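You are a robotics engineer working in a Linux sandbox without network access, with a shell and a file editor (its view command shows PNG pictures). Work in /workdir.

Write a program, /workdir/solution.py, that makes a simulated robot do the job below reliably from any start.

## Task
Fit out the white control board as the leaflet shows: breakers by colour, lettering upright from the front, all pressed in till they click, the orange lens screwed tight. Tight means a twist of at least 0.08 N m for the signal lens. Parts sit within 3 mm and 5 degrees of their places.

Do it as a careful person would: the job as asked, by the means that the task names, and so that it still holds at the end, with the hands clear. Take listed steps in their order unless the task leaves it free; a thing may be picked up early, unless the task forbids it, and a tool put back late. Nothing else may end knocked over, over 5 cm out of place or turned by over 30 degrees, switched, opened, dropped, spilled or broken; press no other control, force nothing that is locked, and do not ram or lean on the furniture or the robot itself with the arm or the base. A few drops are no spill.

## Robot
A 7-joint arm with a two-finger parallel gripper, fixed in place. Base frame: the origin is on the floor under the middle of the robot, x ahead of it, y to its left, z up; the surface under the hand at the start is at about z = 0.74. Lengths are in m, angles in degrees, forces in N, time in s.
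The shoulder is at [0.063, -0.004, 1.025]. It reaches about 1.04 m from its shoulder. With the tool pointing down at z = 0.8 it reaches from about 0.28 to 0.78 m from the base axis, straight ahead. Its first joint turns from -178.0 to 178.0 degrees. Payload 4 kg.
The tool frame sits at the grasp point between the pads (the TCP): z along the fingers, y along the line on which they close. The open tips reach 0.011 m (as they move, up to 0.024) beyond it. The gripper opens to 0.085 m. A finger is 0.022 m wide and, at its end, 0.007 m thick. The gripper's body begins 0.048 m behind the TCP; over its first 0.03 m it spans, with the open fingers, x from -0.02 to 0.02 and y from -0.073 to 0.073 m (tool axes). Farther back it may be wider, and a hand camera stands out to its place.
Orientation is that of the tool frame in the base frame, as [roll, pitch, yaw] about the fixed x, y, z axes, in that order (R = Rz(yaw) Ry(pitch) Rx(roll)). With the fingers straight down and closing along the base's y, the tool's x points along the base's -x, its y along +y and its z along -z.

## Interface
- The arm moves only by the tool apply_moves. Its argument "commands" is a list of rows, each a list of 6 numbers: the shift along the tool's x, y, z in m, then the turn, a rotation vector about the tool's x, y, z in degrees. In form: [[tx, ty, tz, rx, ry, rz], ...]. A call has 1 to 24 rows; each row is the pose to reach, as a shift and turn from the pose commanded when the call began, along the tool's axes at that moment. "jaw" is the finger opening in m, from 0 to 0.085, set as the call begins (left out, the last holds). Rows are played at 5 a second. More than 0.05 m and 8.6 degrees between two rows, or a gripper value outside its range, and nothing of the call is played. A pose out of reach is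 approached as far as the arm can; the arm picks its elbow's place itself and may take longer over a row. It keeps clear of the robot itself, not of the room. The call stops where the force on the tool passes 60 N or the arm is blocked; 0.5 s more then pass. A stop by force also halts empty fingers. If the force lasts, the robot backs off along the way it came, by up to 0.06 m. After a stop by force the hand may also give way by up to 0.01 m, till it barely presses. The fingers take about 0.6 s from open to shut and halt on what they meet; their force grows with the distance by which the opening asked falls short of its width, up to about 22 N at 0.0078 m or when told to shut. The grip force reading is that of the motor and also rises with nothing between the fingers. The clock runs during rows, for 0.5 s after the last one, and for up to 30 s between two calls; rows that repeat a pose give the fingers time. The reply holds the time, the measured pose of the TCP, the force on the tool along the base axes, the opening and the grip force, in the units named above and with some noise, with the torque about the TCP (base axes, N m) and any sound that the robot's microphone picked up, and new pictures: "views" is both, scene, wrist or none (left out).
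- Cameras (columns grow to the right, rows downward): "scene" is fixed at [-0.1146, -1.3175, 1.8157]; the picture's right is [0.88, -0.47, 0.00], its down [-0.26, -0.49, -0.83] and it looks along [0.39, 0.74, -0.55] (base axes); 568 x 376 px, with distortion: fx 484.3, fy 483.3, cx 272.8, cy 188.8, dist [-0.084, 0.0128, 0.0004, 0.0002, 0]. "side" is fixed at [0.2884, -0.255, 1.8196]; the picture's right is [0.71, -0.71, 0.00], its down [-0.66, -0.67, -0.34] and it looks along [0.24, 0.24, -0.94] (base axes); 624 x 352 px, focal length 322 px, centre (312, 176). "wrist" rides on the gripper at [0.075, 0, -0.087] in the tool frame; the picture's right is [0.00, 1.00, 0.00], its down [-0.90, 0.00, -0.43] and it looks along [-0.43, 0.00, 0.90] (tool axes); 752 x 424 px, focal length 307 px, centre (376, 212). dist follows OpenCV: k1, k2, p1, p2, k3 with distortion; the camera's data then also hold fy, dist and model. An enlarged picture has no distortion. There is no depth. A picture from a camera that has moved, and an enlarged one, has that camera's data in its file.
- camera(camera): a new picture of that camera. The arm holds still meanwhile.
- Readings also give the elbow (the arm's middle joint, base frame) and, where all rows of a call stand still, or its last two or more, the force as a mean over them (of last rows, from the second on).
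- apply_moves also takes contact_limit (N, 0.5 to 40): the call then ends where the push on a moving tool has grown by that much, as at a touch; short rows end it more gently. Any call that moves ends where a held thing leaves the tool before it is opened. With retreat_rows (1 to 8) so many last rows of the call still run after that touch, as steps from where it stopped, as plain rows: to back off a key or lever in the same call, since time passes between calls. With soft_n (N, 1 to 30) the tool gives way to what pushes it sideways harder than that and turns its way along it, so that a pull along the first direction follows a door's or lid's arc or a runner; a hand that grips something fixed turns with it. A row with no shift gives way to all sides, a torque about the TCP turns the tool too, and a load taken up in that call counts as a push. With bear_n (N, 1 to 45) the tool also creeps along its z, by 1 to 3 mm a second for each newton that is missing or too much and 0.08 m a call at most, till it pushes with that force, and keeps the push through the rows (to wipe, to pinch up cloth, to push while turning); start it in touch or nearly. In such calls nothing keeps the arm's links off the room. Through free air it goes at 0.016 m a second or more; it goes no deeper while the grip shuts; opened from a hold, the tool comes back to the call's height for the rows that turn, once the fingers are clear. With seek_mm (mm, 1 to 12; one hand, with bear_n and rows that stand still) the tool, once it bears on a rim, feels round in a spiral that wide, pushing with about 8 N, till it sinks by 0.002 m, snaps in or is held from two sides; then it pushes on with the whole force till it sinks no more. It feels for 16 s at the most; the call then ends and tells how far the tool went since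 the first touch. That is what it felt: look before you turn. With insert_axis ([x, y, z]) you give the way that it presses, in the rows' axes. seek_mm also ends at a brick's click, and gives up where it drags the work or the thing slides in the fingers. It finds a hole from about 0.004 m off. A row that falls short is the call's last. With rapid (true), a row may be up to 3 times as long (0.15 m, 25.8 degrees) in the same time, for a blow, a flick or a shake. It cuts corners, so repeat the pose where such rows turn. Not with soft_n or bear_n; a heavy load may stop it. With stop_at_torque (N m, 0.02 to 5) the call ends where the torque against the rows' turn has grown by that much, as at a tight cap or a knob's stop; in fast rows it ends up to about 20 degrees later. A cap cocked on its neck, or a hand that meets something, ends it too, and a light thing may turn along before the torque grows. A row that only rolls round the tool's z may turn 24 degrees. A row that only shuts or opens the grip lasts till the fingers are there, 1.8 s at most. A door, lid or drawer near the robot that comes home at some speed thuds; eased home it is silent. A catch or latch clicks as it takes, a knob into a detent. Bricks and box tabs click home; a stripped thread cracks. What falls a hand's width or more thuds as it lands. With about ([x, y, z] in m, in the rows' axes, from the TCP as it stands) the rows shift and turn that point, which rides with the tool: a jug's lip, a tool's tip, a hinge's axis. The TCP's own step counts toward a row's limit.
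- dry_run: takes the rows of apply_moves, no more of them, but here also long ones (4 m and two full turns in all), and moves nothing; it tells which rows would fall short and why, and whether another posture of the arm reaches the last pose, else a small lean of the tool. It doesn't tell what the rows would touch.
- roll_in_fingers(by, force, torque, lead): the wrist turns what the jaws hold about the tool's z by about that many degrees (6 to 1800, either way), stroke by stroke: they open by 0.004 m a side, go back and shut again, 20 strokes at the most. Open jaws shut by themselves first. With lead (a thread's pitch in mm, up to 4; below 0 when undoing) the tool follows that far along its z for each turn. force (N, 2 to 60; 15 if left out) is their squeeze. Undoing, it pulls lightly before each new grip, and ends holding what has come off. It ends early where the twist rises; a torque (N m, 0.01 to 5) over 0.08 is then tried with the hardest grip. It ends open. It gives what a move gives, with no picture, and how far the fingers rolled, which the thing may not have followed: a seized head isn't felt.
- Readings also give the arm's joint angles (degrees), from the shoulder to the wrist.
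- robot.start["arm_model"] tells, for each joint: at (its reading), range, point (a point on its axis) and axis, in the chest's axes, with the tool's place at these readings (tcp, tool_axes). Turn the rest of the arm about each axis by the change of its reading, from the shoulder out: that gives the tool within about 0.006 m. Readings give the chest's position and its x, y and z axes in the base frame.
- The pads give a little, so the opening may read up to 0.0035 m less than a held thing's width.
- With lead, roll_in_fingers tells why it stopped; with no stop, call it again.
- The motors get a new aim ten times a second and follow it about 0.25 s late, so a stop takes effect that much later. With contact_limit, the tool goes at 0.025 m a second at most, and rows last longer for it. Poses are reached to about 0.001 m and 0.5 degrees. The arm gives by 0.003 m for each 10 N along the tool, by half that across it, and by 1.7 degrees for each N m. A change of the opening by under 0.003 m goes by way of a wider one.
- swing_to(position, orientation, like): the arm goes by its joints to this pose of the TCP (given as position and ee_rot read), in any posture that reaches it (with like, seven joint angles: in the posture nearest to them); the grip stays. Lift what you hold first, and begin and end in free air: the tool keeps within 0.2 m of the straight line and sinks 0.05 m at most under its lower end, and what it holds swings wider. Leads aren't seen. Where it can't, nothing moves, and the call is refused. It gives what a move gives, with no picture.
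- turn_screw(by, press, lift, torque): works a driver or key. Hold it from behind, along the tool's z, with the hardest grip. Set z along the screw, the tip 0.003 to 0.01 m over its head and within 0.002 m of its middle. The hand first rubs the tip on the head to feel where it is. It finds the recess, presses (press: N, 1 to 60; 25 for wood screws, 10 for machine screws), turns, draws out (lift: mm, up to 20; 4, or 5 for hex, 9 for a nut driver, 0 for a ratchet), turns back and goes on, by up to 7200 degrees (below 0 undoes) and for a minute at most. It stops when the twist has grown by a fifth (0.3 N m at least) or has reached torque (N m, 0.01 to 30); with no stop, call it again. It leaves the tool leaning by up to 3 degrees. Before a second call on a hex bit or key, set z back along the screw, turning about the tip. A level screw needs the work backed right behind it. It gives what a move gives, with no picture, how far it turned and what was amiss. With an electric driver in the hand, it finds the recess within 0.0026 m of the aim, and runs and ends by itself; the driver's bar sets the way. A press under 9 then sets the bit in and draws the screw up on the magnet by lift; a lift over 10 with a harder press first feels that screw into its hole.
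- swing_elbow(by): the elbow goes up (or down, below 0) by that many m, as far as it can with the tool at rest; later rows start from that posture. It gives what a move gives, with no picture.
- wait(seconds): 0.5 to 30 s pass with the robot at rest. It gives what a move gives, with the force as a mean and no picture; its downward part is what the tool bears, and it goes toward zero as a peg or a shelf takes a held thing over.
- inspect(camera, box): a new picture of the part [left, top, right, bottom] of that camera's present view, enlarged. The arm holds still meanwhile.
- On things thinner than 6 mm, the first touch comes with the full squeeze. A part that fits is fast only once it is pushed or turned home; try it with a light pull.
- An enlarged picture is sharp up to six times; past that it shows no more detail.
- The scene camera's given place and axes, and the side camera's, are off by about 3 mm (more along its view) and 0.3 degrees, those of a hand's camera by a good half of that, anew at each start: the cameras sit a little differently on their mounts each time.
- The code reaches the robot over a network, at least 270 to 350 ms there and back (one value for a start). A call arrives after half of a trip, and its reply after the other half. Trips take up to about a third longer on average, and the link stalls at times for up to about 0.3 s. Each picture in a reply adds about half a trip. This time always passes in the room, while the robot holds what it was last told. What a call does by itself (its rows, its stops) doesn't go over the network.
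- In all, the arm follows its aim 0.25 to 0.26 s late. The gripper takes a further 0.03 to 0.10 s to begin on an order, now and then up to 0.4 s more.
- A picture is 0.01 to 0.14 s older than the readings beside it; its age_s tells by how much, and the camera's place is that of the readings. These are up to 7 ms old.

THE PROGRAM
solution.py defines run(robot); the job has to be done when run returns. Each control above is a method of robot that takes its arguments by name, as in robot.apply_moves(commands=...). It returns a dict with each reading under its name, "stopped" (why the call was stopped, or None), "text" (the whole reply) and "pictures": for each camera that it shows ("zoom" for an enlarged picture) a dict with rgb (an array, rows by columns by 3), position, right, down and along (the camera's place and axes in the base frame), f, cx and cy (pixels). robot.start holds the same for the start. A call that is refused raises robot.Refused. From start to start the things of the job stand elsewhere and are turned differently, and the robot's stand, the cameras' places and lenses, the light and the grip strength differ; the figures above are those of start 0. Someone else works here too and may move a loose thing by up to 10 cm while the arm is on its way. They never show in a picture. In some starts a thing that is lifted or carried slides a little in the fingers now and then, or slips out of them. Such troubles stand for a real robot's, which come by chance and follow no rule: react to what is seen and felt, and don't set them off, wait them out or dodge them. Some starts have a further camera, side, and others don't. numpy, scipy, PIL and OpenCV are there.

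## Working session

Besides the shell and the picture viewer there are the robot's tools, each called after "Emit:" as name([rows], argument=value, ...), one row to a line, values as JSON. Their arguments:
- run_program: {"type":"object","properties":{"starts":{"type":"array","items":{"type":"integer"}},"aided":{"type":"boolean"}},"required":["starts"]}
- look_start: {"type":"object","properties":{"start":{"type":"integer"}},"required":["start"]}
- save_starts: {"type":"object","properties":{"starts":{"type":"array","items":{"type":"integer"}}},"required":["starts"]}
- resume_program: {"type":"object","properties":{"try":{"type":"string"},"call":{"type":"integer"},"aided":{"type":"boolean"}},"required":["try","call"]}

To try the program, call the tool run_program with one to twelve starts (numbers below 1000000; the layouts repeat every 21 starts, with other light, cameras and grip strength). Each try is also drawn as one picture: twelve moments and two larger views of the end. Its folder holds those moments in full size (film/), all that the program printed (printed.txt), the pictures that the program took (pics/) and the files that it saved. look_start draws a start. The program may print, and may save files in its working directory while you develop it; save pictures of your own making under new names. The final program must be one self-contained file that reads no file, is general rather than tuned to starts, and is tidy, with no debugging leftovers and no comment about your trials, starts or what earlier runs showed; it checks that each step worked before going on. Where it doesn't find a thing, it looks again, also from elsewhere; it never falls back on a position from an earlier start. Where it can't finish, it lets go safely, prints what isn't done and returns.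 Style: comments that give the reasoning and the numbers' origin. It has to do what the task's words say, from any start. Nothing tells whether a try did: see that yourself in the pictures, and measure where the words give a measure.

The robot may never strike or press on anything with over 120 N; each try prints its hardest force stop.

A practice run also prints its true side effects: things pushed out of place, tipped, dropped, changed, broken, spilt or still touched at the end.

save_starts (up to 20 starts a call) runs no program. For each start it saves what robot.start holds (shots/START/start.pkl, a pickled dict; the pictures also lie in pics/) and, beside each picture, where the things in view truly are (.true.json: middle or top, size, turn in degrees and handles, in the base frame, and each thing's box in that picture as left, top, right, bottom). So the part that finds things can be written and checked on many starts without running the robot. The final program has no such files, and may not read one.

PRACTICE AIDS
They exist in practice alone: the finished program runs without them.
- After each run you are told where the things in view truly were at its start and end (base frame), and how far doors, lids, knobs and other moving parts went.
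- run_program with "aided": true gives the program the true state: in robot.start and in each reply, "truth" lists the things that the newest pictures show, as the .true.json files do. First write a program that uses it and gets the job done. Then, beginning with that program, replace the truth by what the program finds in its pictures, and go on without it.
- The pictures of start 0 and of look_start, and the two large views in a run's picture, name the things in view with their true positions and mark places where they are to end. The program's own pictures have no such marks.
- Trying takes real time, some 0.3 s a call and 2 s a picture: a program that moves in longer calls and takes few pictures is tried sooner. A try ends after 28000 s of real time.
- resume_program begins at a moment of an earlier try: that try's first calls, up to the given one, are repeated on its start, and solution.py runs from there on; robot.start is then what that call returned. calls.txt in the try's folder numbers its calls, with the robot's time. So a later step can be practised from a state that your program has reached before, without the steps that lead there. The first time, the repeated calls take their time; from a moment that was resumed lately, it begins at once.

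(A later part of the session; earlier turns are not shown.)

```bash
cd /workdir; cat src/b_models.py src/c_sight.py
```

```text
# ------------------------------------------------------------------ models

# How each surface looks once the picture is balanced so that the grey table
# reads (1, 1, 1): its red, green and blue when lit from above, the spread of
# its hue, and the least and most brightness that shade and gloss give it.
PALETTE = {
    'table': ((1.00, 1.00, 1.00), 0.016, 0.58, 1.25),
    'wood': ((1.36, 1.13, 0.80), 0.022, 0.55, 1.25),
    'white': ((1.70, 1.67, 1.61), 0.020, 0.62, 1.25),
    'label': ((1.65, 1.57, 1.41), 0.022, 0.62, 1.25),
    'black': ((0.45, 0.44, 0.44), 0.030, 0.30, 1.50),
    'grey': ((1.03, 1.04, 1.10), 0.018, 0.40, 1.35),
    'metal': ((1.00, 1.00, 1.02), 0.045, 0.30, 2.40),
    'fins': ((1.00, 1.00, 1.00), 0.028, 0.80, 2.00),
    'red': ((1.32, 0.42, 0.46), 0.060, 0.50, 1.50),
    'orange': ((1.81, 0.91, 0.39), 0.030, 0.22, 1.40),
    'amber': ((1.80, 1.00, 0.20), 0.035, 0.22, 1.45),
    'yellow': ((1.80, 1.51, 0.35), 0.030, 0.22, 1.40),
    'green': ((0.54, 1.26, 0.66), 0.035, 0.18, 1.45),
    'blue': ((0.47, 0.64, 1.45), 0.040, 0.25, 1.50),
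    'purple': ((0.80, 0.68, 1.22), 0.028, 0.25, 1.50),
}
COLOUR = {name: index for index, name in enumerate(PALETTE)}
CORNERS = np.array(list(itertools.product((-1.0, 1.0), repeat=3)))
# Lines of sight from all round, some 10 degrees apart.
SIGHT_LINES = unit(np.array([d for d in itertools.product(range(-4, 5), repeat=3) if np.abs(d).max() == 4]))


class Piece:
    """A convex piece of one colour, given by points on its hull.
    A trim piece (port, fin, dot) sits on its part's top face."""

    def __init__(self, colour, cloud, trim=False):
        self.colour, self.cloud, self.trim = COLOUR[colour], np.array(cloud, float), trim
        low, high = self.cloud.min(0), self.cloud.max(0)
        self.centre, self.half = (low + high) / 2, (high - low) / 2
        # Trim counts for more: it alone tells a part's front from its back.
        self.sharp, self.weight = True, 4 if trim else 1


def block(colour, centre, size, radius=0.0, trim=False):
    """A box with its edges rounded."""
    inner = CORNERS * (np.array(size) / 2 - radius)
    if radius:
        octant = unit(np.array(list(itertools.product((0.0, 1.0), repeat=3))[1:]))
        inner = (inner[:, None] + radius * CORNERS[:, None] * octant).reshape(-1, 3)
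    return Piece(colour, inner + centre, trim)


def round_piece(colour, x, y, profile, sides=24, trim=False):
    """An upright solid of revolution from (radius, height) pairs."""
    angles = np.arange(sides) * 2 * np.pi / sides
    return Piece(colour, [(x + r * np.cos(a), y + r * np.sin(a), z)
                          for r, z in profile for a in angles], trim)


class Boxes:
    """Oriented boxes: what can be bumped into, and what hides things."""

    def __init__(self, poses=(), halves=()):
        self.poses = np.reshape(poses, (-1, 4, 4))
        self.halves = np.reshape(halves, (-1, 3))

    @staticmethod
    def round(pieces):
        return Boxes([pose(p=p.centre) for p in pieces], [p.half for p in pieces])

    def __add__(self, other):
        return Boxes(np.r_[self.poses, other.poses], np.r_[self.halves, other.halves])

    def at(self, T):
        return Boxes(T @ self.poses, self.halves)

    def corners(self):
        return place(self.poses, CORNERS * self.halves[:, None])

    def near(self, point, radius):
        local = place(inverse(self.poses), point[None])[:, 0]
        keep = length(np.maximum(np.abs(local) - self.halves, 0)) < radius
        return Boxes(self.poses[keep], self.halves[keep])

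    def hide(self, eye, points, shrink):
        """Which points lie behind one of the boxes, each a little shrunk."""
        into = inverse(self.poses)
        start = place(into, eye[None])
        ray = place(into, points) - start
        ray[ray == 0] = 1e-9
        half = np.maximum(self.halves - shrink, 0)[:, None]
        a, b = (-half - start) / ray, (half - start) / ray
        enter, leave = np.minimum(a, b).max(-1), np.maximum(a, b).min(-1)
        return ((enter < leave) & (enter < 1) & (leave > 0)).any(0)

    def clearance(self, movers, poses, cap=12.0):
        """For each pose of the moving boxes, the least gap to these, up to cap.
        The gap between two boxes is taken along their best separating axis."""
        moved = poses[:, None] @ movers.poses
        extent = (np.abs(moved[..., :3, :3]) @ movers.halves[..., None])[..., 0]
        own_extent = (np.abs(self.poses[:, :3, :3]) @ self.halves[..., None])[..., 0]
        apart = np.abs(moved[:, :, None, :3, 3] - self.poses[:, :3, 3]) - extent[:, :, None] - own_extent
        which, mover, own = np.nonzero(apart.max(-1) < cap)
        relative = inverse(self.poses)[own] @ moved[which, mover]
        theirs = np.swapaxes(relative[:, :3, :3], 1, 2)
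        ours = np.broadcast_to(np.eye(3), theirs.shape)
        across = np.cross(ours[:, :, None], theirs[:, None]).reshape(-1, 9, 3)
        axes = np.concatenate([ours, theirs, np.where(length(across)[..., None] > 0.05, unit(across), EZ)], 1)
        gaps = (np.abs(axes @ relative[:, :3, 3:]) - np.abs(axes) @ self.halves[own][..., None]
                - np.abs(axes @ relative[:, :3, :3]) @ movers.halves[mover][..., None])
        least = np.full(len(poses), cap)
        np.minimum.at(least, which, gaps[..., 0].max(1))
        return least


class Model:
    """A kind of part. Its origin is the middle of the body; z is up and x runs
    along the lettering. Sizes were measured in close pictures."""

    def __init__(self, name, pieces, key, twins):
        self.name, self.pieces, self.key = name, pieces, COLOUR[key]
        self.half = pieces[0].half
        self.boxes = Boxes.round([p for p in pieces if not p.trim])
        self.cloud = np.vstack([p.cloud for p in pieces])
        self.foot, self.top = self.cloud[:, 2].min(), self.cloud[:, 2].max()
        # Turns about z that leave the part looking the same.
        self.twins = pose(about(EZ, np.arange(twins) * 360 / twins))
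        self.is_round = twins > 2
        self.spread_spots()
        # A breaker's blade and body hide one another; the other parts are convex.
        self.in_sight = np.ones((len(SIGHT_LINES), len(self.spots)), np.float32)
        if len(self.boxes.poses) > 1:
            self.in_sight -= [self.boxes.hide(200 * eye, self.spots, 0.3) for eye in SIGHT_LINES]

    def spread_spots(self):
        """Spots all over the surface, each with its normal, colour and weight."""
        spots = []
        for piece in self.pieces:
            if self.is_round:
                spots += self.round_spots(piece)
                continue
            pitch = 3.5 if piece.weight > 1 else max(4.0, length(self.half) / 6.5)
            for axis, sign in [(2, 1)] if piece.trim else itertools.product(range(3), (-1, 1)):
                counts = np.maximum(np.round(2 * piece.half / pitch), 1).astype(int)
                counts[axis] = 1
                cells = 2 * piece.half / counts
                weight = np.prod(np.delete(cells, axis)) * piece.weight
                normal = sign * np.eye(3)[axis]
                for cell in np.ndindex(*counts):
                    spot = piece.centre - piece.half + cells * np.add(cell, 0.5)
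                    spot += normal * piece.half
                    probe = spot + 0.2 * normal
                    if not any(np.all(np.abs(probe - other.centre) < other.half)
                               for other in self.pieces):
                        spots.append((*spot, *normal, piece.colour, weight))
        spots = np.array(spots, np.float32)
        self.spots, self.normals = spots[:, :3], spots[:, 3:6]
        self.spot_colours, self.weights = spots[:, 6].astype(int), spots[:, 7]

    @staticmethod
    def round_spots(piece):
        """The corner points of a round piece serve as its spots."""
        area = 4 * np.pi * piece.half[0] * piece.half[2] / len(piece.cloud[::2])
        return [(*(0.95 * p), *unit(p), piece.colour, area) for p in piece.cloud[::2]]


def module(name, colour, size, ports, key):
    """A box with a row of ports along the front of its top face."""
    pitch = (size[0] - 12) / len(ports)
    trim = [block(port, ((i - (len(ports) - 1) / 2) * pitch, 9 - size[1] / 2, size[2] / 2 + 0.5),
                  (pitch - 3, 9, 1), trim=True) for i, port in enumerate(ports)]
    return Model(name, [block(colour, (0, 0, 0), size, 2.7)] + trim, key, 1)


def controller():
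    fins = block('fins', (0, 0, 12), (32, 28, 4), trim=True)
    # Seven fins side by side: a patch to know it by, but no outline to fit.
    fins.sharp, fins.weight = False, 1
    dots = [round_piece('red' if x * y > 0 else 'fins', x, y, [(3.5, 10), (3.5, 11.5)], 12, True)
            for x in (-27, 27) for y in (-8, 8)]
    return Model('speed controller', [block('black', (0, 0, 0), (70, 34, 20), 2.5), fins] + dots,
                 'red', 2)


def breaker(colour):
    blade, tongue = block('metal', (0, 0, -17), (22, 4, 8)), block(colour, (0, 0, -16), (8, 5, 6))
    # Small as they are, these two alone tell the top from the foot.
    blade.weight = tongue.weight = 2
    return Model(colour + ' breaker', [block(colour, (0, 0, 0), (30, 10, 26), 1.8), blade, tongue], colour, 2)


def lens():
    profile = [(8, -18.5), (16, -18.5), (16, -12), (16, -6.5), (15.6, -1), (15.2, 4), (15, 9),
               (13.2, 13), (9.2, 16.5), (2, 18.5)]
    return Model('signal lens', [round_piece('amber', 0, 0, profile, 25)], 'amber', 12)


COMPUTER = module('computer', 'grey', (84, 56, 24), ('black', 'yellow', 'black', 'green'), 'green')
REGULATOR = module('regulator', 'blue', (44, 32, 20), ('white', 'red'), 'blue')
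RADIO = module('radio', 'purple', (70, 44, 20), ('white', 'white', 'black'), 'purple')
LENS, CONTROLLER = lens(), controller()
ORANGE, GREEN, YELLOW = (breaker(colour) for colour in ('orange', 'green', 'yellow'))
BREAKERS = (ORANGE, GREEN, YELLOW)

# The board's frame has its origin on the white plate under the middle of the
# power block, x away from the side marked FRONT and y to the left.
PLATE_Z, WOOD_TOP, TABLE_TOP = 759.0, -8.0, -19.0
FRAME_HEIGHT, SLOT_TOP, SOCKET = 6.0, 22.0, (126.0, -143.0)


class Seat:
    """Where a part is to go: its pose there and the height of the rim that its
    foot has to pass, both in the board's frame. The kinds are frame, slot and
    socket, and holder and bench for setting things aside."""

    def __init__(self, kind, model, x, y, foot, rim, R=np.eye(3)):
        self.kind, self.model, self.foot, self.rim = kind, model, foot, rim
        self.pose = pose(R, (x, y, foot - (model.cloud @ R[2]).min()))

    def __str__(self):
        return '%s for the %s at (%.0f, %.0f)' % (self.model.name, self.kind, *self.pose[:2, 3])


def leaflet_steps():
    """The leaflet's steps in their order, with its plan of breaker colours.
    Lettering runs along -y, which is upright from the front."""
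    def framed(model, x, y):
        return Seat('frame', model, x, y, 0.5, FRAME_HEIGHT, about(EZ, -90))

    def slotted(model, *spots):
        return [Seat('slot', model, x, y, 14.5, SLOT_TOP) for x, y in spots]

    return ([framed(COMPUTER, 126, 122), framed(REGULATOR, 126, 32), framed(RADIO, 126, -52),
             Seat('socket', LENS, *SOCKET, 13, 26)]
            + [framed(CONTROLLER, x, y) for x in (32, -34) for y in (122, -122)]
            + slotted(ORANGE, (30, 39), (30, -39), (-30, 39), (-30, -39))
            + slotted(GREEN, (30, 13), (-30, -13))
            + slotted(YELLOW, (30, -13), (-30, 13)))


def holder_seats(model):
    return [Seat('holder', model, x, y, WOOD_TOP + 2, WOOD_TOP + 10) for x, y in HOLDERS]


SEATS = leaflet_steps()
# The breakers come in holders on the wood, four on either side of the plate.
HOLDERS = [(-68, side * y) for side in (1, -1) for y in (235, 275, 315, 355)]
BREAKER_SPOTS = np.array([seat.pose for seat in holder_seats(ORANGE) + SEATS if seat.model in BREAKERS])


def frame_walls(seat):
    """A frame's four walls: 3 mm thick, 0.3 mm off the part, chamfered inside."""
    half = seat.model.half[1::-1] + 0.3
    section = [(0, 0), (3, 0), (3, FRAME_HEIGHT), (1.2, FRAME_HEIGHT), (0, FRAME_HEIGHT - 1.8)]
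    walls = []
    for axis, sign in itertools.product((0, 1), (-1, 1)):
        cloud = np.array([(sign * (half[axis] + out), end * (half[1 - axis] + 3), z)
                          for out, z in section for end in (-1, 1)])
        walls.append(Piece('black', cloud[:, [axis, 1 - axis, 2]] + [*seat.pose[:2, 3], 0]))
    return walls


WOOD = block('wood', (40, 0, -13.5), (300, 800, 11))
PLATE = block('white', (46, 0, -4), (228, 360, 8))
# Black on white, these give the sharpest edges that the board has.
LANDMARKS = ([wall for seat in SEATS if seat.kind == 'frame' for wall in frame_walls(seat)]
             + [block('black', (0, 0, 6), (112, 112, 12), 2.0)])
FITTINGS = ([block('black', (*seat.pose[:2, 3], 17), (32.4, 14.6, 10))
             for seat in SEATS if seat.model in BREAKERS]
            + [block('black', (x, y, -3), (32.4, 14.6, 10)) for x, y in HOLDERS]
            + [round_piece('black', *SOCKET, [(18, 0), (18, 11)]),
               round_piece('black', *SOCKET, [(10, 11), (10, 19)]),
               round_piece('white', *SOCKET, [(5, 19), (5, 26)])])
# The cream label on the wood would otherwise pass for a glossy yellow breaker.
FIXTURES = [WOOD, PLATE, block('label', (-99.5, 0, WOOD_TOP), (18, 111, 0.2))] + LANDMARKS + FITTINGS


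def finger_tip(opening):
    """How far the tips reach past the TCP. They swing on 57.5 mm links, which
    gives the stated 11 mm when open and 24 mm when shut."""
    return 11 + np.sqrt(57.5 ** 2 - (opening / 2 - 5.7) ** 2) - 44


def span(x, y, z):
    """Centre and half size of the box between three pairs of bounds."""
    bounds = np.array([x, y, z], float)
    return bounds.mean(1), np.abs(bounds[:, 1] - bounds[:, 0]) / 2


def finger_boxes(opening):
    """Tip, pad and knuckle of either finger, in the tool's frame."""
    tip, inner = finger_tip(opening), opening / 2
    spans = [span((-wide, wide), (side * inner, side * (inner + thick)), z)
             for side in (-1, 1) for wide, thick, z in (
                 (11, 7, (tip - 6.5, tip)), (11, 13, (tip - 38, tip - 6.5)),
                 (17, 22, (tip - 46, tip - 38)), (20, 33, (tip - 62, tip - 46)))]
    return Boxes([pose(p=c) for c, _ in spans], [h for _, h in spans])


def hand_boxes(opening):
    """The fingers, the gripper's body, the wrist and the camera."""
    spans = [span((-20, 20), (-73, 73), (-78, -48)), span((-46, 46), (-46, 46), (-300, -70)),
             span((-56, -30), (-18, 18), (-125, -83)), span((40, 100), (-47, 47), (-180, -78))]
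    return finger_boxes(opening) + Boxes([pose(p=c) for c, _ in spans], [h for _, h in spans])


# ------------------------------------------------------------------- sight

HIDDEN, UNKNOWN = len(PALETTE), len(PALETTE) + 1
LEVELS, LEVEL_STEP = 64, 0.04
# The looks of the coloured plastics: the share of white that gloss mixes in, the
# tint of the light (shaded sides get theirs off the wood), and how unlikely that is.
LOOKS = ((0.0, 1, 0.0), (0.1, 1, 0.3), (0.25, 1, 0.6), (0.45, 1, 0.9), (0.65, 1, 1.3),
         (0.0, (0.55, 0.44, 0.22), 1.0))


def colour_table():
    """Log-likelihood of every quantised colour for every surface. The floor
    keeps glints, print and blur from counting for too much."""
    rgb = (np.indices((LEVELS,) * 3).reshape(3, -1).T + 0.5) * LEVEL_STEP

    def hue(c):
        return np.stack([c[..., 0] - c[..., 1], c[..., 1] - c[..., 2]], -1) \
            / (c.sum(-1, keepdims=True) + 0.15)

    seen, bright = hue(rgb), rgb.mean(1)
    table = np.zeros((len(PALETTE) + 2, len(rgb)), np.float32)
    table[:len(PALETTE)] = -4
    for index, (pure, spread, least, most) in enumerate(PALETTE.values()):
        # Pictures are gamma coded, and it is light that mixes.
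        light = np.array(pure) ** 2.2
        for gloss, tint, cost in LOOKS if index > COLOUR['red'] else LOOKS[:1]:
            colour = (light + gloss * (light.mean() - light)) ** (1 / 2.2) * tint
            shade = np.log(bright / colour.mean())
            off = np.maximum(np.maximum(np.log(least + gloss) - shade, shade - np.log(most + gloss / 2)), 0)
            # Grain and quantising blur the hue of dark pixels most, and cameras
            # differ by about a fifth in how strong they show a colour.
            wide = np.hypot(spread * (1 - 0.8 * gloss), 0.012 / bright)
            shift, strength = seen - hue(colour), length(hue(colour))
            paler = shift @ unit(hue(colour))
            miss = ((length(shift) ** 2 - paler ** 2) / wide ** 2
                    + paler ** 2 / (wide ** 2 + (0.2 * strength) ** 2))
            table[index] = np.maximum(table[index], -0.5 * miss - 0.5 * (off / 0.1) ** 2 - cost)
    # A second half serves where red is burnt out and may truly be any higher.
    cube = table.reshape(len(table), LEVELS, -1)
    burnt = np.maximum.accumulate(cube[:, ::-1], axis=1)[:, ::-1]
    return np.c_[table, burnt.reshape(table.shape)]


LIKELIHOOD = colour_table()


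def hull(uv):
    return cv2.convexHull(uv.astype(np.float32), returnPoints=False)[:, 0]


class View:
    """One picture of the hand camera. Its place is taken from the TCP reading
    and the mount, which the board calibrates, rather than as given."""

    def __init__(self, picture, tool, opening, mount):
        self.rgb, self.f = picture['rgb'], picture['f']
        self.middle = np.array([picture['cx'], picture['cy']]) - 0.5
        self.size = np.array(self.rgb.shape[1::-1])
        self.tool, self.opening = tool, opening
        self.anchor = pose(camera_axes(picture), tool[:3, 3])
        self.remount(mount)
        self.fingers = np.zeros(self.rgb.shape[:2], np.uint8)
        palm = Boxes(pose(p=(0, 0, -55)), (20, 60, 20))
        for corners in (finger_boxes(opening) + palm).at(tool).corners():
            self.fill(self.fingers, corners, 1)

    def remount(self, mount):
        self.pose = self.anchor @ mount
        self.eye = self.pose[:3, 3]
        lens = np.array([[self.f, 0, self.middle[0]], [0, self.f, self.middle[1]], [0, 0, 1]])
        self.matrix = lens @ inverse(self.pose)[:3]

    def project(self, points):
        """Pixel (column, row) and depth."""
        p = points @ self.matrix[:, :3].T + self.matrix[:, 3]
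        depth = np.maximum(p[..., 2], 1.0)
        return p[..., :2] / depth[..., None], depth

    def rays(self, uv):
        """Directions of pixels, one unit deep."""
        flat = (uv - self.middle) / self.f
        return flat @ self.pose[:3, :2].T + self.pose[:3, 2]

    def on_level(self, uv, z):
        rays = self.rays(uv)
        return self.eye + rays * ((z - self.eye[2]) / np.minimum(rays[..., 2], -1e-3))[..., None]

    def shows(self, uv, margin=2):
        inside = np.all((uv >= margin) & (uv <= self.size - 1 - margin), -1)
        u, v = np.moveaxis(np.clip(np.round(uv), 0, self.size - 1).astype(int), -1, 0)
        return inside & (self.fingers[v, u] == 0)

    def fill(self, canvas, cloud, value):
        uv, depth = self.project(cloud)
        if depth.min() > 5:
            cv2.fillConvexPoly(canvas, np.round(uv[hull(uv)] * 8).astype(np.int32),
                               int(value), shift=3)

    def sample(self, image, uv):
        uv = uv.astype(np.float32)
        return cv2.remap(image, uv[..., 0], uv[..., 1], cv2.INTER_LINEAR,
                         borderMode=cv2.BORDER_REPLICATE)

    def settle(self, board, leaflet, tint):
        """Work out what the picture would show without loose parts, and take
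        its exposure from that. Returns the colour of the table in it."""
        self.scenery = np.full(self.rgb.shape[:2], COLOUR['table'], np.uint8)
        grid = np.indices(self.scenery.shape)[::-1].transpose(1, 2, 0)
        spot = place(inverse(board), self.on_level(grid, board[2, 3] + TABLE_TOP))
        self.scenery[(np.abs(spot[..., 1]) > 580) | (np.abs(spot[..., 0] - 15) > 380)] = HIDDEN
        self.scenery[np.all(np.abs(spot[..., :2] - WOOD.centre[:2]) < WOOD.half[:2], -1)] = COLOUR['wood']
        for piece in FIXTURES:
            self.fill(self.scenery, place(board, piece.cloud), piece.colour)
        for corners in leaflet.corners():
            self.fill(self.scenery, corners, UNKNOWN)
        self.scenery[self.fingers > 0] = HIDDEN
        labels, rgb = self.scenery[::4, ::4], self.rgb[::4, ::4]
        plain = labels <= COLOUR['white']
        known = np.array([entry[0] for entry in PALETTE.values()])
        ratios = rgb[plain] / known[labels[plain]] if plain.sum() > 200 else np.full((1, 3), 130.0)
        # The plate is often burnt out, which spoils its hue.
        hues = ratios[labels[plain] != COLOUR['white']] if tint is None else tint[None]
        tint = np.median(hues / np.maximum(hues.mean(1, keepdims=True), 1), axis=0)
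        tint = tint / tint.mean()
        smooth = cv2.GaussianBlur(self.rgb.astype(np.float32), (0, 0), 0.6)
        exposure = (tint * np.median(ratios.mean(1))).astype(np.float32)
        self.image, self.burnt = smooth / exposure, 240 / exposure[0]
        self.codes = self.encode(self.image)
        return tint

    def encode(self, colours):
        """The columns of LIKELIHOOD that these colours fall in."""
        red, green, blue = np.moveaxis(np.clip(colours / LEVEL_STEP, 0, LEVELS - 1).astype(np.int32), -1, 0)
        return (((colours[..., 0] > self.burnt) * LEVELS + red) * LEVELS + green) * LEVELS + blue


def camera_axes(picture):
    u, _, vt = np.linalg.svd(np.c_[picture['right'], picture['down'], picture['along']])
    return u @ vt


def outline(view, pieces, T, spacing):
    """Points on the visible outlines of the pieces, in the model's frame, with
    their outward normals in the picture and their colours."""
    eye = place(inverse(T), view.eye[None])[0]
    drawn = []
    for piece in pieces:
        uv, depth = view.project(place(T, piece.cloud))
        seen_from_above = eye[2] - piece.centre[2] > 0.2 * length(eye)
        if depth.min() < 20 or (piece.trim and not seen_from_above):
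            continue
        ring = hull(uv)
        if len(ring) > 2:
            sides = uv[np.roll(ring, -1)] - uv[ring]
            drawn.append((piece, ring, uv[ring], unit(sides[:, ::-1] * [1, -1]), length(sides),
                          spacing * view.f / depth.mean()))
    found = []
    for piece, ring, corners, normals, sides, step in drawn:
        if not piece.sharp:
            continue
        ends = np.cumsum(sides)
        marks = np.linspace(0, ends[-1], max(int(ends[-1] / max(step, 2)), 8), endpoint=False)
        side = np.searchsorted(ends, marks, 'right')
        t = 1 - (ends[side] - marks) / sides[side]
        a, b = piece.cloud[ring[side]], piece.cloud[np.roll(ring, -1)[side]]
        points = a + (b - a) * t[:, None]
        outside = view.project(place(T, points))[0] + normals[side]
        keep = view.shows(outside)
        for other, _, other_corners, other_normals, _, _ in drawn:
            if other is not piece and (other.trim or not piece.trim):
                offsets = outside @ other_normals.T - np.sum(other_corners * other_normals, 1)
                keep &= offsets.max(1) > 0.5
        found.append(np.c_[points, normals[side], np.full(len(side), piece.colour)][keep])
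    found = np.vstack(found + [np.zeros((0, 6))])
    return found[:, :3], found[:, 3:5], found[:, 5].astype(int)


def find_edges(view, uv, normals, colours, reach):
    """Along each normal, the offset in pixels to the nearest strong step that
    has the right colour inside, and how far that step is to be trusted."""
    step = max(0.5, reach / 16)
    rise, clear = 2, 4
    count = int(np.ceil(reach / step)) + 1
    offsets = np.arange(-count - clear, count + clear + 1) * step
    profile = view.sample(view.image, uv[:, None] + normals[:, None] * offsets[:, None])
    fits = LIKELIHOOD[colours[:, None], view.encode(profile)]

    def at(values, by):
        return values[:, clear + by:values.shape[1] - clear + by]

    slope = length(at(profile, rise) - at(profile, -rise))
    inside, outside = at(fits, -clear), at(fits, clear)
    belief = np.exp(0.4 * inside) / (1 + np.exp(-2 * (inside - outside)))
    score = np.minimum(slope, 0.3 + 0.1 * slope) * belief
    score *= np.exp(-0.5 * (offsets[clear:-clear] / reach) ** 2)
    peak = (slope[:, 1:-1] >= slope[:, :-2]) & (slope[:, 1:-1] > slope[:, 2:])
    score = score[:, 1:-1] * peak
    best, rows = score.argmax(1) + 1, np.arange(len(uv))
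    before, top, after = (slope[rows, best + by] for by in (-1, 0, 1))
    between = np.clip(0.5 * (before - after) / np.minimum(before - 2 * top + after, -1e-6), -1, 1)
    trust = np.clip((score[rows, best - 1] - 0.015) / 0.1, 0, 1)
    return offsets[clear + best] + between * step, trust


def edge_terms(view, pieces, T, reach, blockers, spacing):
    """For outline points: where they are, how their pixel offset to the edge
    found changes as they move, that offset, and a robust weight."""
    points, normals, colours = outline(view, pieces, T, spacing)
    points = place(T, points)
    keep = ~blockers.hide(view.eye, points, 0.5)
    points, normals, colours = points[keep], normals[keep], colours[keep]
    if not len(points):
        return points, points, np.zeros(0), np.zeros(0), np.zeros(0)
    uv, depth = view.project(points)
    scale = view.f / np.median(depth)
    window = max(reach * scale, 2.0)
    # Rounded edges darken, so outlines show about 0.2 mm inside the true ones.
    offset, trust = find_edges(view, uv - 0.2 * scale * normals, normals, colours, window)
    slant = np.sum(normals * (uv - view.middle), 1) / view.f
    slope = (np.c_[normals, -slant] @ view.pose[:3, :3].T) * (view.f / depth)[:, None]
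    # Neither the pixels nor the models are better than this.
    noise = np.hypot(0.35, 0.15 * scale)
    agrees = trust / (1 + (offset / max(noise, window / 3)) ** 2) ** 2
    return points, slope, offset, agrees / noise ** 2, agrees


def motion_columns(points, slope, origin):
    return np.c_[slope, np.radians(np.cross(points - origin, slope))]
```

```bash
cd /workdir; cat src/d_board.py src/e_parts.py
```

```text
# --------------------------------------------------------------- the board

def spot_board(view):
    """The board's rough pose, by matching a drawing of it at every turn against
    the picture laid flat on the plate's level. Also returns the correlation."""
    cell, reach = 4.0, 232
    xs, ys = np.arange(150, 1150, cell), np.arange(-750, 750, cell)
    grid = np.stack(np.broadcast_arrays(xs[:, None], ys, PLATE_Z + 3), -1)
    uv = view.project(grid)[0]
    # Blue sets the plate apart from the wood better than brightness does.
    flat = view.sample(cv2.GaussianBlur(view.rgb[..., 2].astype(np.float32), (0, 0), 1.2), uv)
    seen = view.shows(uv)
    flat[~seen] = np.median(flat[seen])
    best = (-1.0, None)
    for yaw in np.arange(-180, 180, 4.0):
        drawing = np.full((4 * reach // 2 + 4,) * 2, 0.45, np.float32)
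        for piece in [PLATE] + LANDMARKS + FITTINGS[-3:-2]:
            corners = ((piece.cloud - PLATE.centre) @ about(EZ, yaw).T)[:, 1::-1] + reach + 2
            cv2.fillConvexPoly(drawing, np.round(corners[hull(corners)]).astype(np.int32),
                               1.0 if piece is PLATE else 0.25)
        drawing = cv2.resize(drawing, None, fx=1 / cell, fy=1 / cell, interpolation=cv2.INTER_AREA)
        _, score, _, (col, row) = cv2.minMaxLoc(
            cv2.matchTemplate(flat, cv2.GaussianBlur(drawing, (0, 0), 0.8), cv2.TM_CCOEFF_NORMED))
        if score > best[0]:
            middle = np.array([xs[row] + reach, ys[col] + reach, PLATE_Z])
            best = (score, pose(about(EZ, yaw), middle) @ pose(p=PLATE.centre * [-1, -1, 0]))
    return best


def calibrate(views, board, mount):
    """Fit the board's pose and the camera's mount together to the board's
    edges. Turning the hand between views is what tells the two apart.
    Also returns the share of edge points that agree."""
    # Priors: the stated error of the mount; the board lies level on the table.
    firmness = 1 / np.array([50, 50, 1, 0.01, 0.01, 10, 3, 3, 3, 0.3, 0.3, 0.3]) ** 2
    total = np.zeros(12)
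    total[2] = board[2, 3] - PLATE_Z
    for reach in (10, 8, 6, 4, 3, 2, 2, 1.5, 1.5, 1.5):
        normal, pull, shares = np.diag(firmness), -firmness * total, []
        for view in views:
            view.remount(mount)
            points, slope, offset, weight, agrees = edge_terms(view, LANDMARKS, board, reach, Boxes(), 6)
            of_camera = -motion_columns(points, slope, view.eye).reshape(-1, 2, 3) @ view.anchor[:3, :3]
            J = np.c_[motion_columns(points, slope, board[:3, 3]), of_camera.reshape(-1, 6)]
            # Neighbouring points share their errors; a tenth of them count.
            normal += 0.1 * (J.T * weight) @ J
            pull += 0.1 * (J.T * weight) @ offset
            shares += list(agrees)
        step = np.linalg.solve(normal, pull)
        total += step
        board, mount = nudged(board, step[:6]), nudged(mount, step[6:])
    for view in views:
        view.remount(mount)
    return board, mount, np.mean(shares) if shares else 0.0


def find_leaflet(views, board):
    """The leaflet as boxes. The card is 420 mm wide and leans back by 31 degrees
    from a line 215 mm behind the power block; how far to the side it stands is
    read from the steps in brightness at its two edges."""
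    card = pose(about(EY, 31), (215, 0, TABLE_TOP))
    shifts, heights = np.arange(-90, 91, 2.0), np.arange(10, 170, 8.0)
    steps = np.zeros(len(shifts))
    for view, side in itertools.product(views, (-1, 1)):
        bright = []
        for half_width in (206, 214):
            points = np.stack(np.broadcast_arrays(0, shifts[:, None] + side * half_width, heights), -1)
            uv = view.project(place(board @ card, points))[0]
            bright.append(np.where(view.shows(uv), view.sample(view.image, uv).mean(-1), np.nan))
        steps += np.clip(np.nan_to_num(bright[0] - bright[1]), -0.3, 0.3).sum(1)
    middle = shifts[steps.argmax()]
    return Boxes([card @ pose(p=(2, middle, 165)), pose(p=(315, middle, TABLE_TOP))],
                 [(8, 215, 165), (95, 215, 6)]).at(board)


# --------------------------------------------------------- the loose parts

# The 24 ways to lay a box on one of its faces with its edges along the axes.
BOX_TURNS = np.round(Rotation.create_group('O').as_matrix())
# Upright, on a long side, on an end, and the same three turned over.
SIDES = turn([(0, 0, 0), (90, 0, 0), (0, 90, 0), (180, 0, 0), (-90, 0, 0), (0, -90, 0)])
# A breaker's body is nearly square, so its blade might be on any of the other edges.
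BLADE_TURNS = pose(about(EY, [90, 180, 270]))
# A pose that reaches into a fixture loses up to this much merit. Holders and
# slots count as solid, so a breaker that stands properly in one gets it back.
MOST_CLASH = 0.8


def evidence(model, poses, scenes):
    """For each pose: how much better the pictures are explained with the part
    there than without it, and how well its colours fit (0 to 1).
    A scene is a view with the surfaces that it would show without the part."""
    poses = poses.astype(np.float32)
    spots = np.c_[model.spots, np.ones(len(model.spots), np.float32)].T
    gain, fitting, seen = np.zeros((3, len(poses)))
    for view, labels in scenes:
        p = ((view.matrix.astype(np.float32) @ poses).reshape(-1, 4) @ spots).reshape(len(poses), 3, -1)
        depth = np.maximum(p[:, 2], 1)
        u, v = (p[:, 0] / depth + 0.5).astype(np.int32), (p[:, 1] / depth + 0.5).astype(np.int32)
        inside = (u > 0) & (u < view.size[0]) & (v > 0) & (v < view.size[1])
        index = np.where(inside, v * view.size[0] + u, 0)
        eye = place(inverse(poses), view.eye[None])[:, 0].astype(np.float32)
        facing = (eye @ model.normals.T - np.sum(model.spots * model.normals, 1)) / length(eye)[:, None]
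        label, code = labels.ravel()[index], view.codes.ravel()[index]
        in_sight = model.in_sight[(eye @ SIGHT_LINES.T).argmax(1)]
        weight = np.maximum(facing, 0) * model.weights * in_sight * (inside & (label != HIDDEN))
        fit = LIKELIHOOD[model.spot_colours, code]
        # The scenery counts a little less, so that a wrong colour always costs.
        better = fit - 0.7 * LIKELIHOOD[label, code]
        # The black fittings may well stand in front of the part.
        better = np.where(label == COLOUR['black'], np.maximum(better, -1), better)
        gain += np.sum(weight * better, 1)
        fitting += np.sum(weight * (fit > -3), 1)
        seen += weight.sum(1)
    return gain, fitting / np.maximum(seen, 1)


def climb(poses, score, rng, steps, axes=np.eye(3)):
    """Random search from many poses at once, with steps of about the given six
    sizes along the axes. Each keeps its best variant, the steps shrink, and the
    worse half drops out."""
    values = score(poses)
    for count, scale in ((16, 1.0), (8, 0.6), (4, 0.35), (2, 0.18)):
        order = np.argsort(-values)[:count]
        poses, values = poses[order], values[order]
        for _ in range(np.count_nonzero(steps) // 2 + 1):
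            moves = rng.normal(size=(len(poses), 200 // count, 6)) * scale * steps
            moves *= rng.random(moves.shape) < 0.6
            tried = pose(turn(moves[..., 3:] @ axes.T) @ poses[:, None, :3, :3],
                         poses[:, None, :3, 3] + moves[..., :3] @ axes.T)
            marks = score(tried.reshape(-1, 4, 4)).reshape(len(poses), -1)
            rows, best = np.arange(len(poses)), marks.argmax(1)
            gains = marks[rows, best] > values
            poses[gains], values[gains] = tried[rows, best][gains], marks[rows, best][gains]
    return poses[values.argmax()], values.max()


def firm(*sigmas):
    """Information matrix of a pose known to these three mm and three degrees."""
    return np.diag(1 / np.array(sigmas, float) ** 2)


def refine(model, prior, firmness, views, blockers, reaches=(4, 3, 2, 1.5, 1, 1)):
    """Fit a pose to the edges in the views, sought within the given reaches (mm).
    Returns the pose and the share of outline points that lie on an edge."""
    T = prior
    agreeing = np.zeros(0)
    for reach in reaches:
        away = np.r_[T[:3, 3] - prior[:3, 3], turn_vector(T[:3, :3] @ prior[:3, :3].T)]
        normal, pull, agreeing = firmness.copy(), -firmness @ away, np.zeros(0)
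        for view in views:
            points, slope, offset, weight, agrees = edge_terms(view, model.pieces, T, reach, blockers, 2)
            J = motion_columns(points, slope, T[:3, 3])
            normal += 0.2 * (J.T * weight) @ J
            pull += 0.2 * (J.T * weight) @ offset
            agreeing = np.r_[agreeing, agrees]
        T = nudged(T, np.linalg.solve(normal, pull))
    return T, (np.mean(agreeing > 0.3) if len(agreeing) > 12 else 0.0)


class Part:
    def __init__(self, model, T, views):
        self.model, self.pose, self.views = model, T, views
        # The seat that it is fast in, how often it has been set down, and whether
        # pressing it has been tried.
        self.seat, self.stops, self.pressed = None, 0, False

    def boxes(self):
        return self.model.boxes.at(self.pose)

    @property
    def centre(self):
        return self.pose[:3, 3]


class World:
    """What is known of the bench: the board, the leaflet and the parts."""

    def __init__(self, board, leaflet):
        self.board, self.leaflet, self.parts = board, leaflet, []
        table = Boxes(pose(p=(0, 0, TABLE_TOP - 50)), (900, 900, 50))
        self.fixed = (table + Boxes.round(FIXTURES)).at(board) + leaflet
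        self.rng = np.random.default_rng(0)

    def loose(self):
        return [part for part in self.parts if not part.seat]

    def obstacles(self, *but):
        return sum((part.boxes() for part in self.parts if part not in but), self.fixed)

    def floor(self, points):
        """Height of the flat surface under each point."""
        local = place(inverse(self.board), points)
        level = np.full(points.shape[:-1], TABLE_TOP)
        for piece in (WOOD, PLATE, LANDMARKS[-1]):
            over = np.all(np.abs(local[..., :2] - piece.centre[:2]) < piece.half[:2], -1)
            level[over] = piece.centre[2] + piece.half[2]
        return level + self.board[2, 3]

    def headroom(self, model, poses):
        """How far a part in each pose is above resting on something flat."""
        feet = model.cloud[::3] if model.is_round else np.vstack(model.boxes.corners())
        points = place(poses, feet)
        return (points[..., 2] - self.floor(points)).min(-1)

    def scenes(self, views, but=None):
        """The views, each with the pixels of the known parts marked as hidden."""
        scenes = [(view, view.scenery.copy()) for view in views]
        for part in self.parts:
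            if part is not but:
                grown = place(part.pose, CORNERS * (part.model.half + 1) if not part.model.is_round
                              else part.model.cloud * 1.1)
                for view, labels in scenes:
                    view.fill(labels, grown, HIDDEN)
                    view.fill(labels, place(part.pose, part.model.pieces[-1].cloud), HIDDEN)
        return scenes

    @staticmethod
    def best_views(views, point, count):
        """The nearest views that show a point."""
        showing = [view for view in views if view.shows(view.project(point)[0], 6)]
        return sorted(showing, key=lambda view: view.project(point)[1] / view.f)[:count]

    def blobs(self, colour, views):
        """Patches of a colour that nothing known explains: (view, pixel, point)."""
        found = []
        for view, labels in self.scenes(views):
            fit = LIKELIHOOD[colour][view.codes]
            mask = (fit > -2.5) & (fit > LIKELIHOOD[labels, view.codes] + 1.5) & (labels < HIDDEN)
            _, _, stats, middles = cv2.connectedComponentsWithStats(mask.astype(np.uint8))
            for area, uv in zip(stats[1:, cv2.CC_STAT_AREA], middles[1:]):
                point = view.on_level(uv, self.board[2, 3] + 10)
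                scale = view.project(point)[1] / view.f
                # Half a dot of a controller is the least that is worth a try.
                least = 12 if colour == COLOUR['red'] else 60
                if area >= 4 and area * scale ** 2 > least:
                    found.append((area / scale, view, uv, point))
        return [entry[1:] for entry in sorted(found, key=lambda entry: -entry[0])]

    def rest(self, model, poses, eye):
        """The poses slid along the line of sight till they touch the bench."""
        for _ in range(2):
            sight = poses[..., :3, 3] - eye
            poses = shifted(poses, sight * (self.headroom(model, poses) / -sight[..., 2])[..., None])
        return poses

    def guesses(self, model, colour, view, uv, count=1500):
        """Poses at any turn in which some spot of that colour falls on the pixel."""
        rng = self.rng
        upright = rng.random(count) < (0.3 if model in BREAKERS else 0.7)
        laid = np.where(upright[:, None, None], np.eye(3), BOX_TURNS[rng.integers(24, size=count)])
        tips = rng.normal(size=(count, 3)) * [1, 1, 0] * rng.choice([0, 8, 25], (count, 1))
        R = turn(tips) @ about(EZ, rng.uniform(0, 360, count)) @ laid
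        spots = model.spots[model.spot_colours == colour]
        arm = (R @ spots[rng.integers(len(spots), size=count), :, None])[..., 0]
        return self.rest(model, pose(R, view.on_level(uv, self.board[2, 3] + 10) - arm), view.eye)

    def scorer(self, model, scenes):
        area = model.weights.sum() / 4 * len(scenes)

        def score(poses):
            gap = self.headroom(model, poses)
            # Nothing sinks into the bench, little rests above it, and few
            # parts end up on their heads.
            doubt = (0.1 * np.maximum(-gap - 2, 0) + 0.02 * np.maximum(gap - 2, 0)
                     + 0.5 * (poses[:, 2, 2] < (-0.5 if model in BREAKERS else 0.5)))
            return evidence(model, poses, scenes)[0] / area - doubt
        return score

    def tilted(self, model, T, eye):
        """Stances at the tilt of T: with the lowest corner on the bench and, if
        it seems too high for that, lying on something else."""
        loose = firm(5, 5, 5, 8, 8, 8)
        corners = model.boxes.at(T).corners().reshape(-1, 3)
        lowest = corners[(corners[:, 2] - self.floor(corners)).argmin()]
        touch = motion_columns(lowest[None], EZ[None], T[:3, 3])
        return ([(self.rest(model, T, eye), loose + touch.T @ touch, 0.0)]
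                + [(T, loose, -0.15)] * bool(self.headroom(model, T) > 3))

    def flat(self, model, T, eye):
        """The stance on the face of T that is most nearly down. The lens can't
        stay tilted and seldom lies, though its outline hardly shows either."""
        axis = np.abs(T[2, :3]).argmax()
        level = turned(T, turn(swing(T[:3, axis] * np.sign(T[2, axis]), EZ)), T[:3, 3])
        return (self.rest(model, level, eye), firm(5, 5, 0.3, 0.2, 0.2, 8),
                0.6 if model.is_round and axis == 2 else 0.25)

    def wedged(self, model, T):
        """The stance of a breaker that leans in a holder or slot, if T is near one."""
        feet = place(np.r_[T[None], self.board @ BREAKER_SPOTS], model.foot * EZ[None])[:, 0]
        shifts = feet[1:] - feet[0]
        shift = shifts[length(shifts).argmin()]
        pivot = motion_columns(np.tile(feet[0], (3, 1)), np.eye(3), T[:3, 3])
        near = model in BREAKERS and length(shift) < 10 and T[2, 2] > 0.8
        return [(shifted(T, shift + 0.5 * EZ), firm(9, 9, 9, 8, 8, 2) + pivot.T @ pivot, MOST_CLASH)] * bool(near)

    def stances(self, model, poses, score, eye):
        """Ways in which the part may rest, found from some rough poses, as
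        (pose, firmness, credit). The less freedom, the more credit."""
        loose, _ = climb(poses, score, self.rng, np.array([4, 4, 4, 12, 12, 12]))
        # A box has nearly the same outline when turned over, so try that too.
        flips = self.rest(model, loose @ pose(BOX_TURNS), eye)
        loose, best = climb(np.r_[loose[None], flips], score, self.rng, np.array([2, 2, 2, 6, 6, 6]))
        found = self.tilted(model, loose, eye) + self.tilted(model, poses[score(poses).argmax()], eye)
        yaws = about(EZ, np.arange(0, 360, 7.5))
        for side in SIDES[:3 if len(model.twins) > 1 else None]:
            flats = self.rest(model, pose(yaws @ side, loose[:3, 3]), eye)
            if side[2, 2] > 0.5 or score(flats).max() > best - 1:
                found.append(self.flat(model, climb(flats, score, self.rng, np.array([3, 3, 0, 0, 0, 6]))[0], eye))
        centres = np.array([stance[0][:3, 3] for stance in found])
        for spot in self.board @ BREAKER_SPOTS if model in BREAKERS else ():
            if length(centres - spot[:3, 3]).min() < 12:
                found.append((spot, firm(0.4, 0.4, 0.3, 0.5, 0.5, 1), 0.45 + MOST_CLASH))
        return found

    def fit(self, model, poses, views, but=None):
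        """The best fit that can be reached from some rough poses:
        (merit, part), or None if it doesn't look like such a part."""
        scenes, eye = self.scenes(views, but), views[0].eye
        score, obstacles = self.scorer(model, scenes), self.obstacles(but)

        def judge(rough, firmness, credit):
            T, share = refine(model, rough, firmness, views, obstacles.near(rough[:3, 3], 90))
            depth = -self.fixed.clearance(model.boxes, T[None])[0]
            credit -= np.clip(0.2 * (depth - 1.5), 0, MOST_CLASH)
            return score(T[None])[0] + 2 * share + credit, share, T, firmness, credit

        def best():
            return max(results, key=lambda result: result[0])

        results = [judge(*stance) for stance in self.stances(model, poses, score, eye)]
        sharpest = max(results, key=lambda result: result[1])[2]
        results += [judge(*stance) for stance in [self.flat(model, sharpest, eye)] + self.wedged(model, sharpest)]
        merit, share, T, _, _ = best()
        if 0.25 < share < 0.65 and merit > 1:
            # A poor outline often means that the tilt is wrong.
            rocked = T @ pose(turn([(a, 0, 0) for a in (-30, -12, 12, 30)] + [(0, -12, 0), (0, 12, 0)]))
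            results += [judge(*self.tilted(model, rough, eye)[0]) for rough in rocked]
        if model in BREAKERS:
            _, _, T, firmness, credit = best()
            results += [judge(rough, firmness, credit) for rough in T @ BLADE_TURNS]
        merit, share, T, _, credit = best()
        colours = evidence(model, T[None], scenes)[1][0]
        self.last = (merit, share, colours, credit); self.all = results
        return (merit, Part(model, T, views)) if share > 0.4 and colours > 0.5 else None

    def missing(self, model):
        return (sum(seat.model is model for seat in SEATS)
                - sum(part.model is model for part in self.parts))

    def search(self, model, views, colour=None):
        """Add parts of this kind that the views show and that aren't known yet."""
        colour = model.key if colour is None else colour
        while self.missing(model):
            tried, fits = [], []
            for view, uv, point in self.blobs(colour, views):
                claimed = any(length(point - part.centre) < length(model.half) for _, part in fits)
                if claimed or any(length(point - other) < 15 for other in tried) or len(tried) > 11:
                    continue
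                tried.append(point)
                result = self.fit(model, self.guesses(model, colour, view, uv),
                                  self.best_views(views, point, 3) or [view])
                fits += [result] if result else []
            taken = []
            for _, part in sorted(fits, key=lambda result: -result[0]):
                apart = all(length(part.centre - other.centre) > 2.5 * model.half.min() for other in taken)
                if apart and self.missing(model):
                    taken.append(part)
                    self.parts.append(part)
            if not taken:
                return

    def agreement(self, part, T, view):
        """How well one view bears out a part in a pose, or None if too little shows.
        Colours and outline together give about 3 if it is there, and less than
        0 if it is gone; the black controllers give 1.5."""
        blockers = self.obstacles(part).near(T[:3, 3], 90)
        points = place(T, part.model.spots[part.model.normals @ T[2, :3] > 0.3])
        if np.mean(view.shows(view.project(points)[0]) & ~blockers.hide(view.eye, points, 0.5)) < 0.5:
            return None
        _, share = refine(part.model, T, firm(0.7, 0.7, 0.7, 1, 1, 1), [view], blockers, (1.5, 1))
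        return min(self.scorer(part.model, self.scenes([view], part))(T[None])[0], 6 * share - 0.8) + 2 * share

    def refit(self, part, view):
        """Fit a part again with a new view. The earlier views help with the depth,
        unless the new one contradicts them. False if it isn't there."""
        found = []
        for views, credit in (([view] + part.views[:2], 0.6), ([view], 0.0))[not part.views:]:
            result = self.fit(part.model, part.pose[None], views, part)
            mark = result and self.agreement(part, result[1].pose, view)
            if mark and mark > 0.7:
                found.append((mark + credit, result[1]))
        if found:
            best = max(found, key=lambda entry: entry[0])[1]
            part.pose, part.views = best.pose, best.views
        return bool(found)

    def review(self, view, but=None, near=None):
        """Follow up loose parts that are no longer quite where they were seen,
        and any that are close to a place of trouble."""
        for part in self.loose():
            if part is but or length(part.centre - view.eye) > 450:
                continue
            mark = self.agreement(part, part.pose, view)
            troubled = near is not None and length((part.centre - near)[:2]) < 50
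            if mark is not None and (mark < 1 or troubled) and not self.refit(part, view) and mark < 0:
                self.parts.remove(part)

    def sitting_in(self, seat):
        """The loose part that is in a seat, but perhaps not yet home; or None."""
        for part in self.loose():
            homes = self.board @ seat.pose @ seat.model.twins
            off = part.centre - homes[0, :3, 3]
            if (part.model is seat.model and length(off[:2]) < 4 and off[2] < 12
                    and min(difference(part.pose, home)[1] for home in homes) < (25 if part.model.is_round else 12)):
                return part
        return None

    def search_all(self, views):
        for model in KINDS:
            self.search(model, views)


# Big parts first, since their ports and the lens share the breakers' colours.
KINDS = (COMPUTER, RADIO, REGULATOR, LENS, CONTROLLER) + BREAKERS
```

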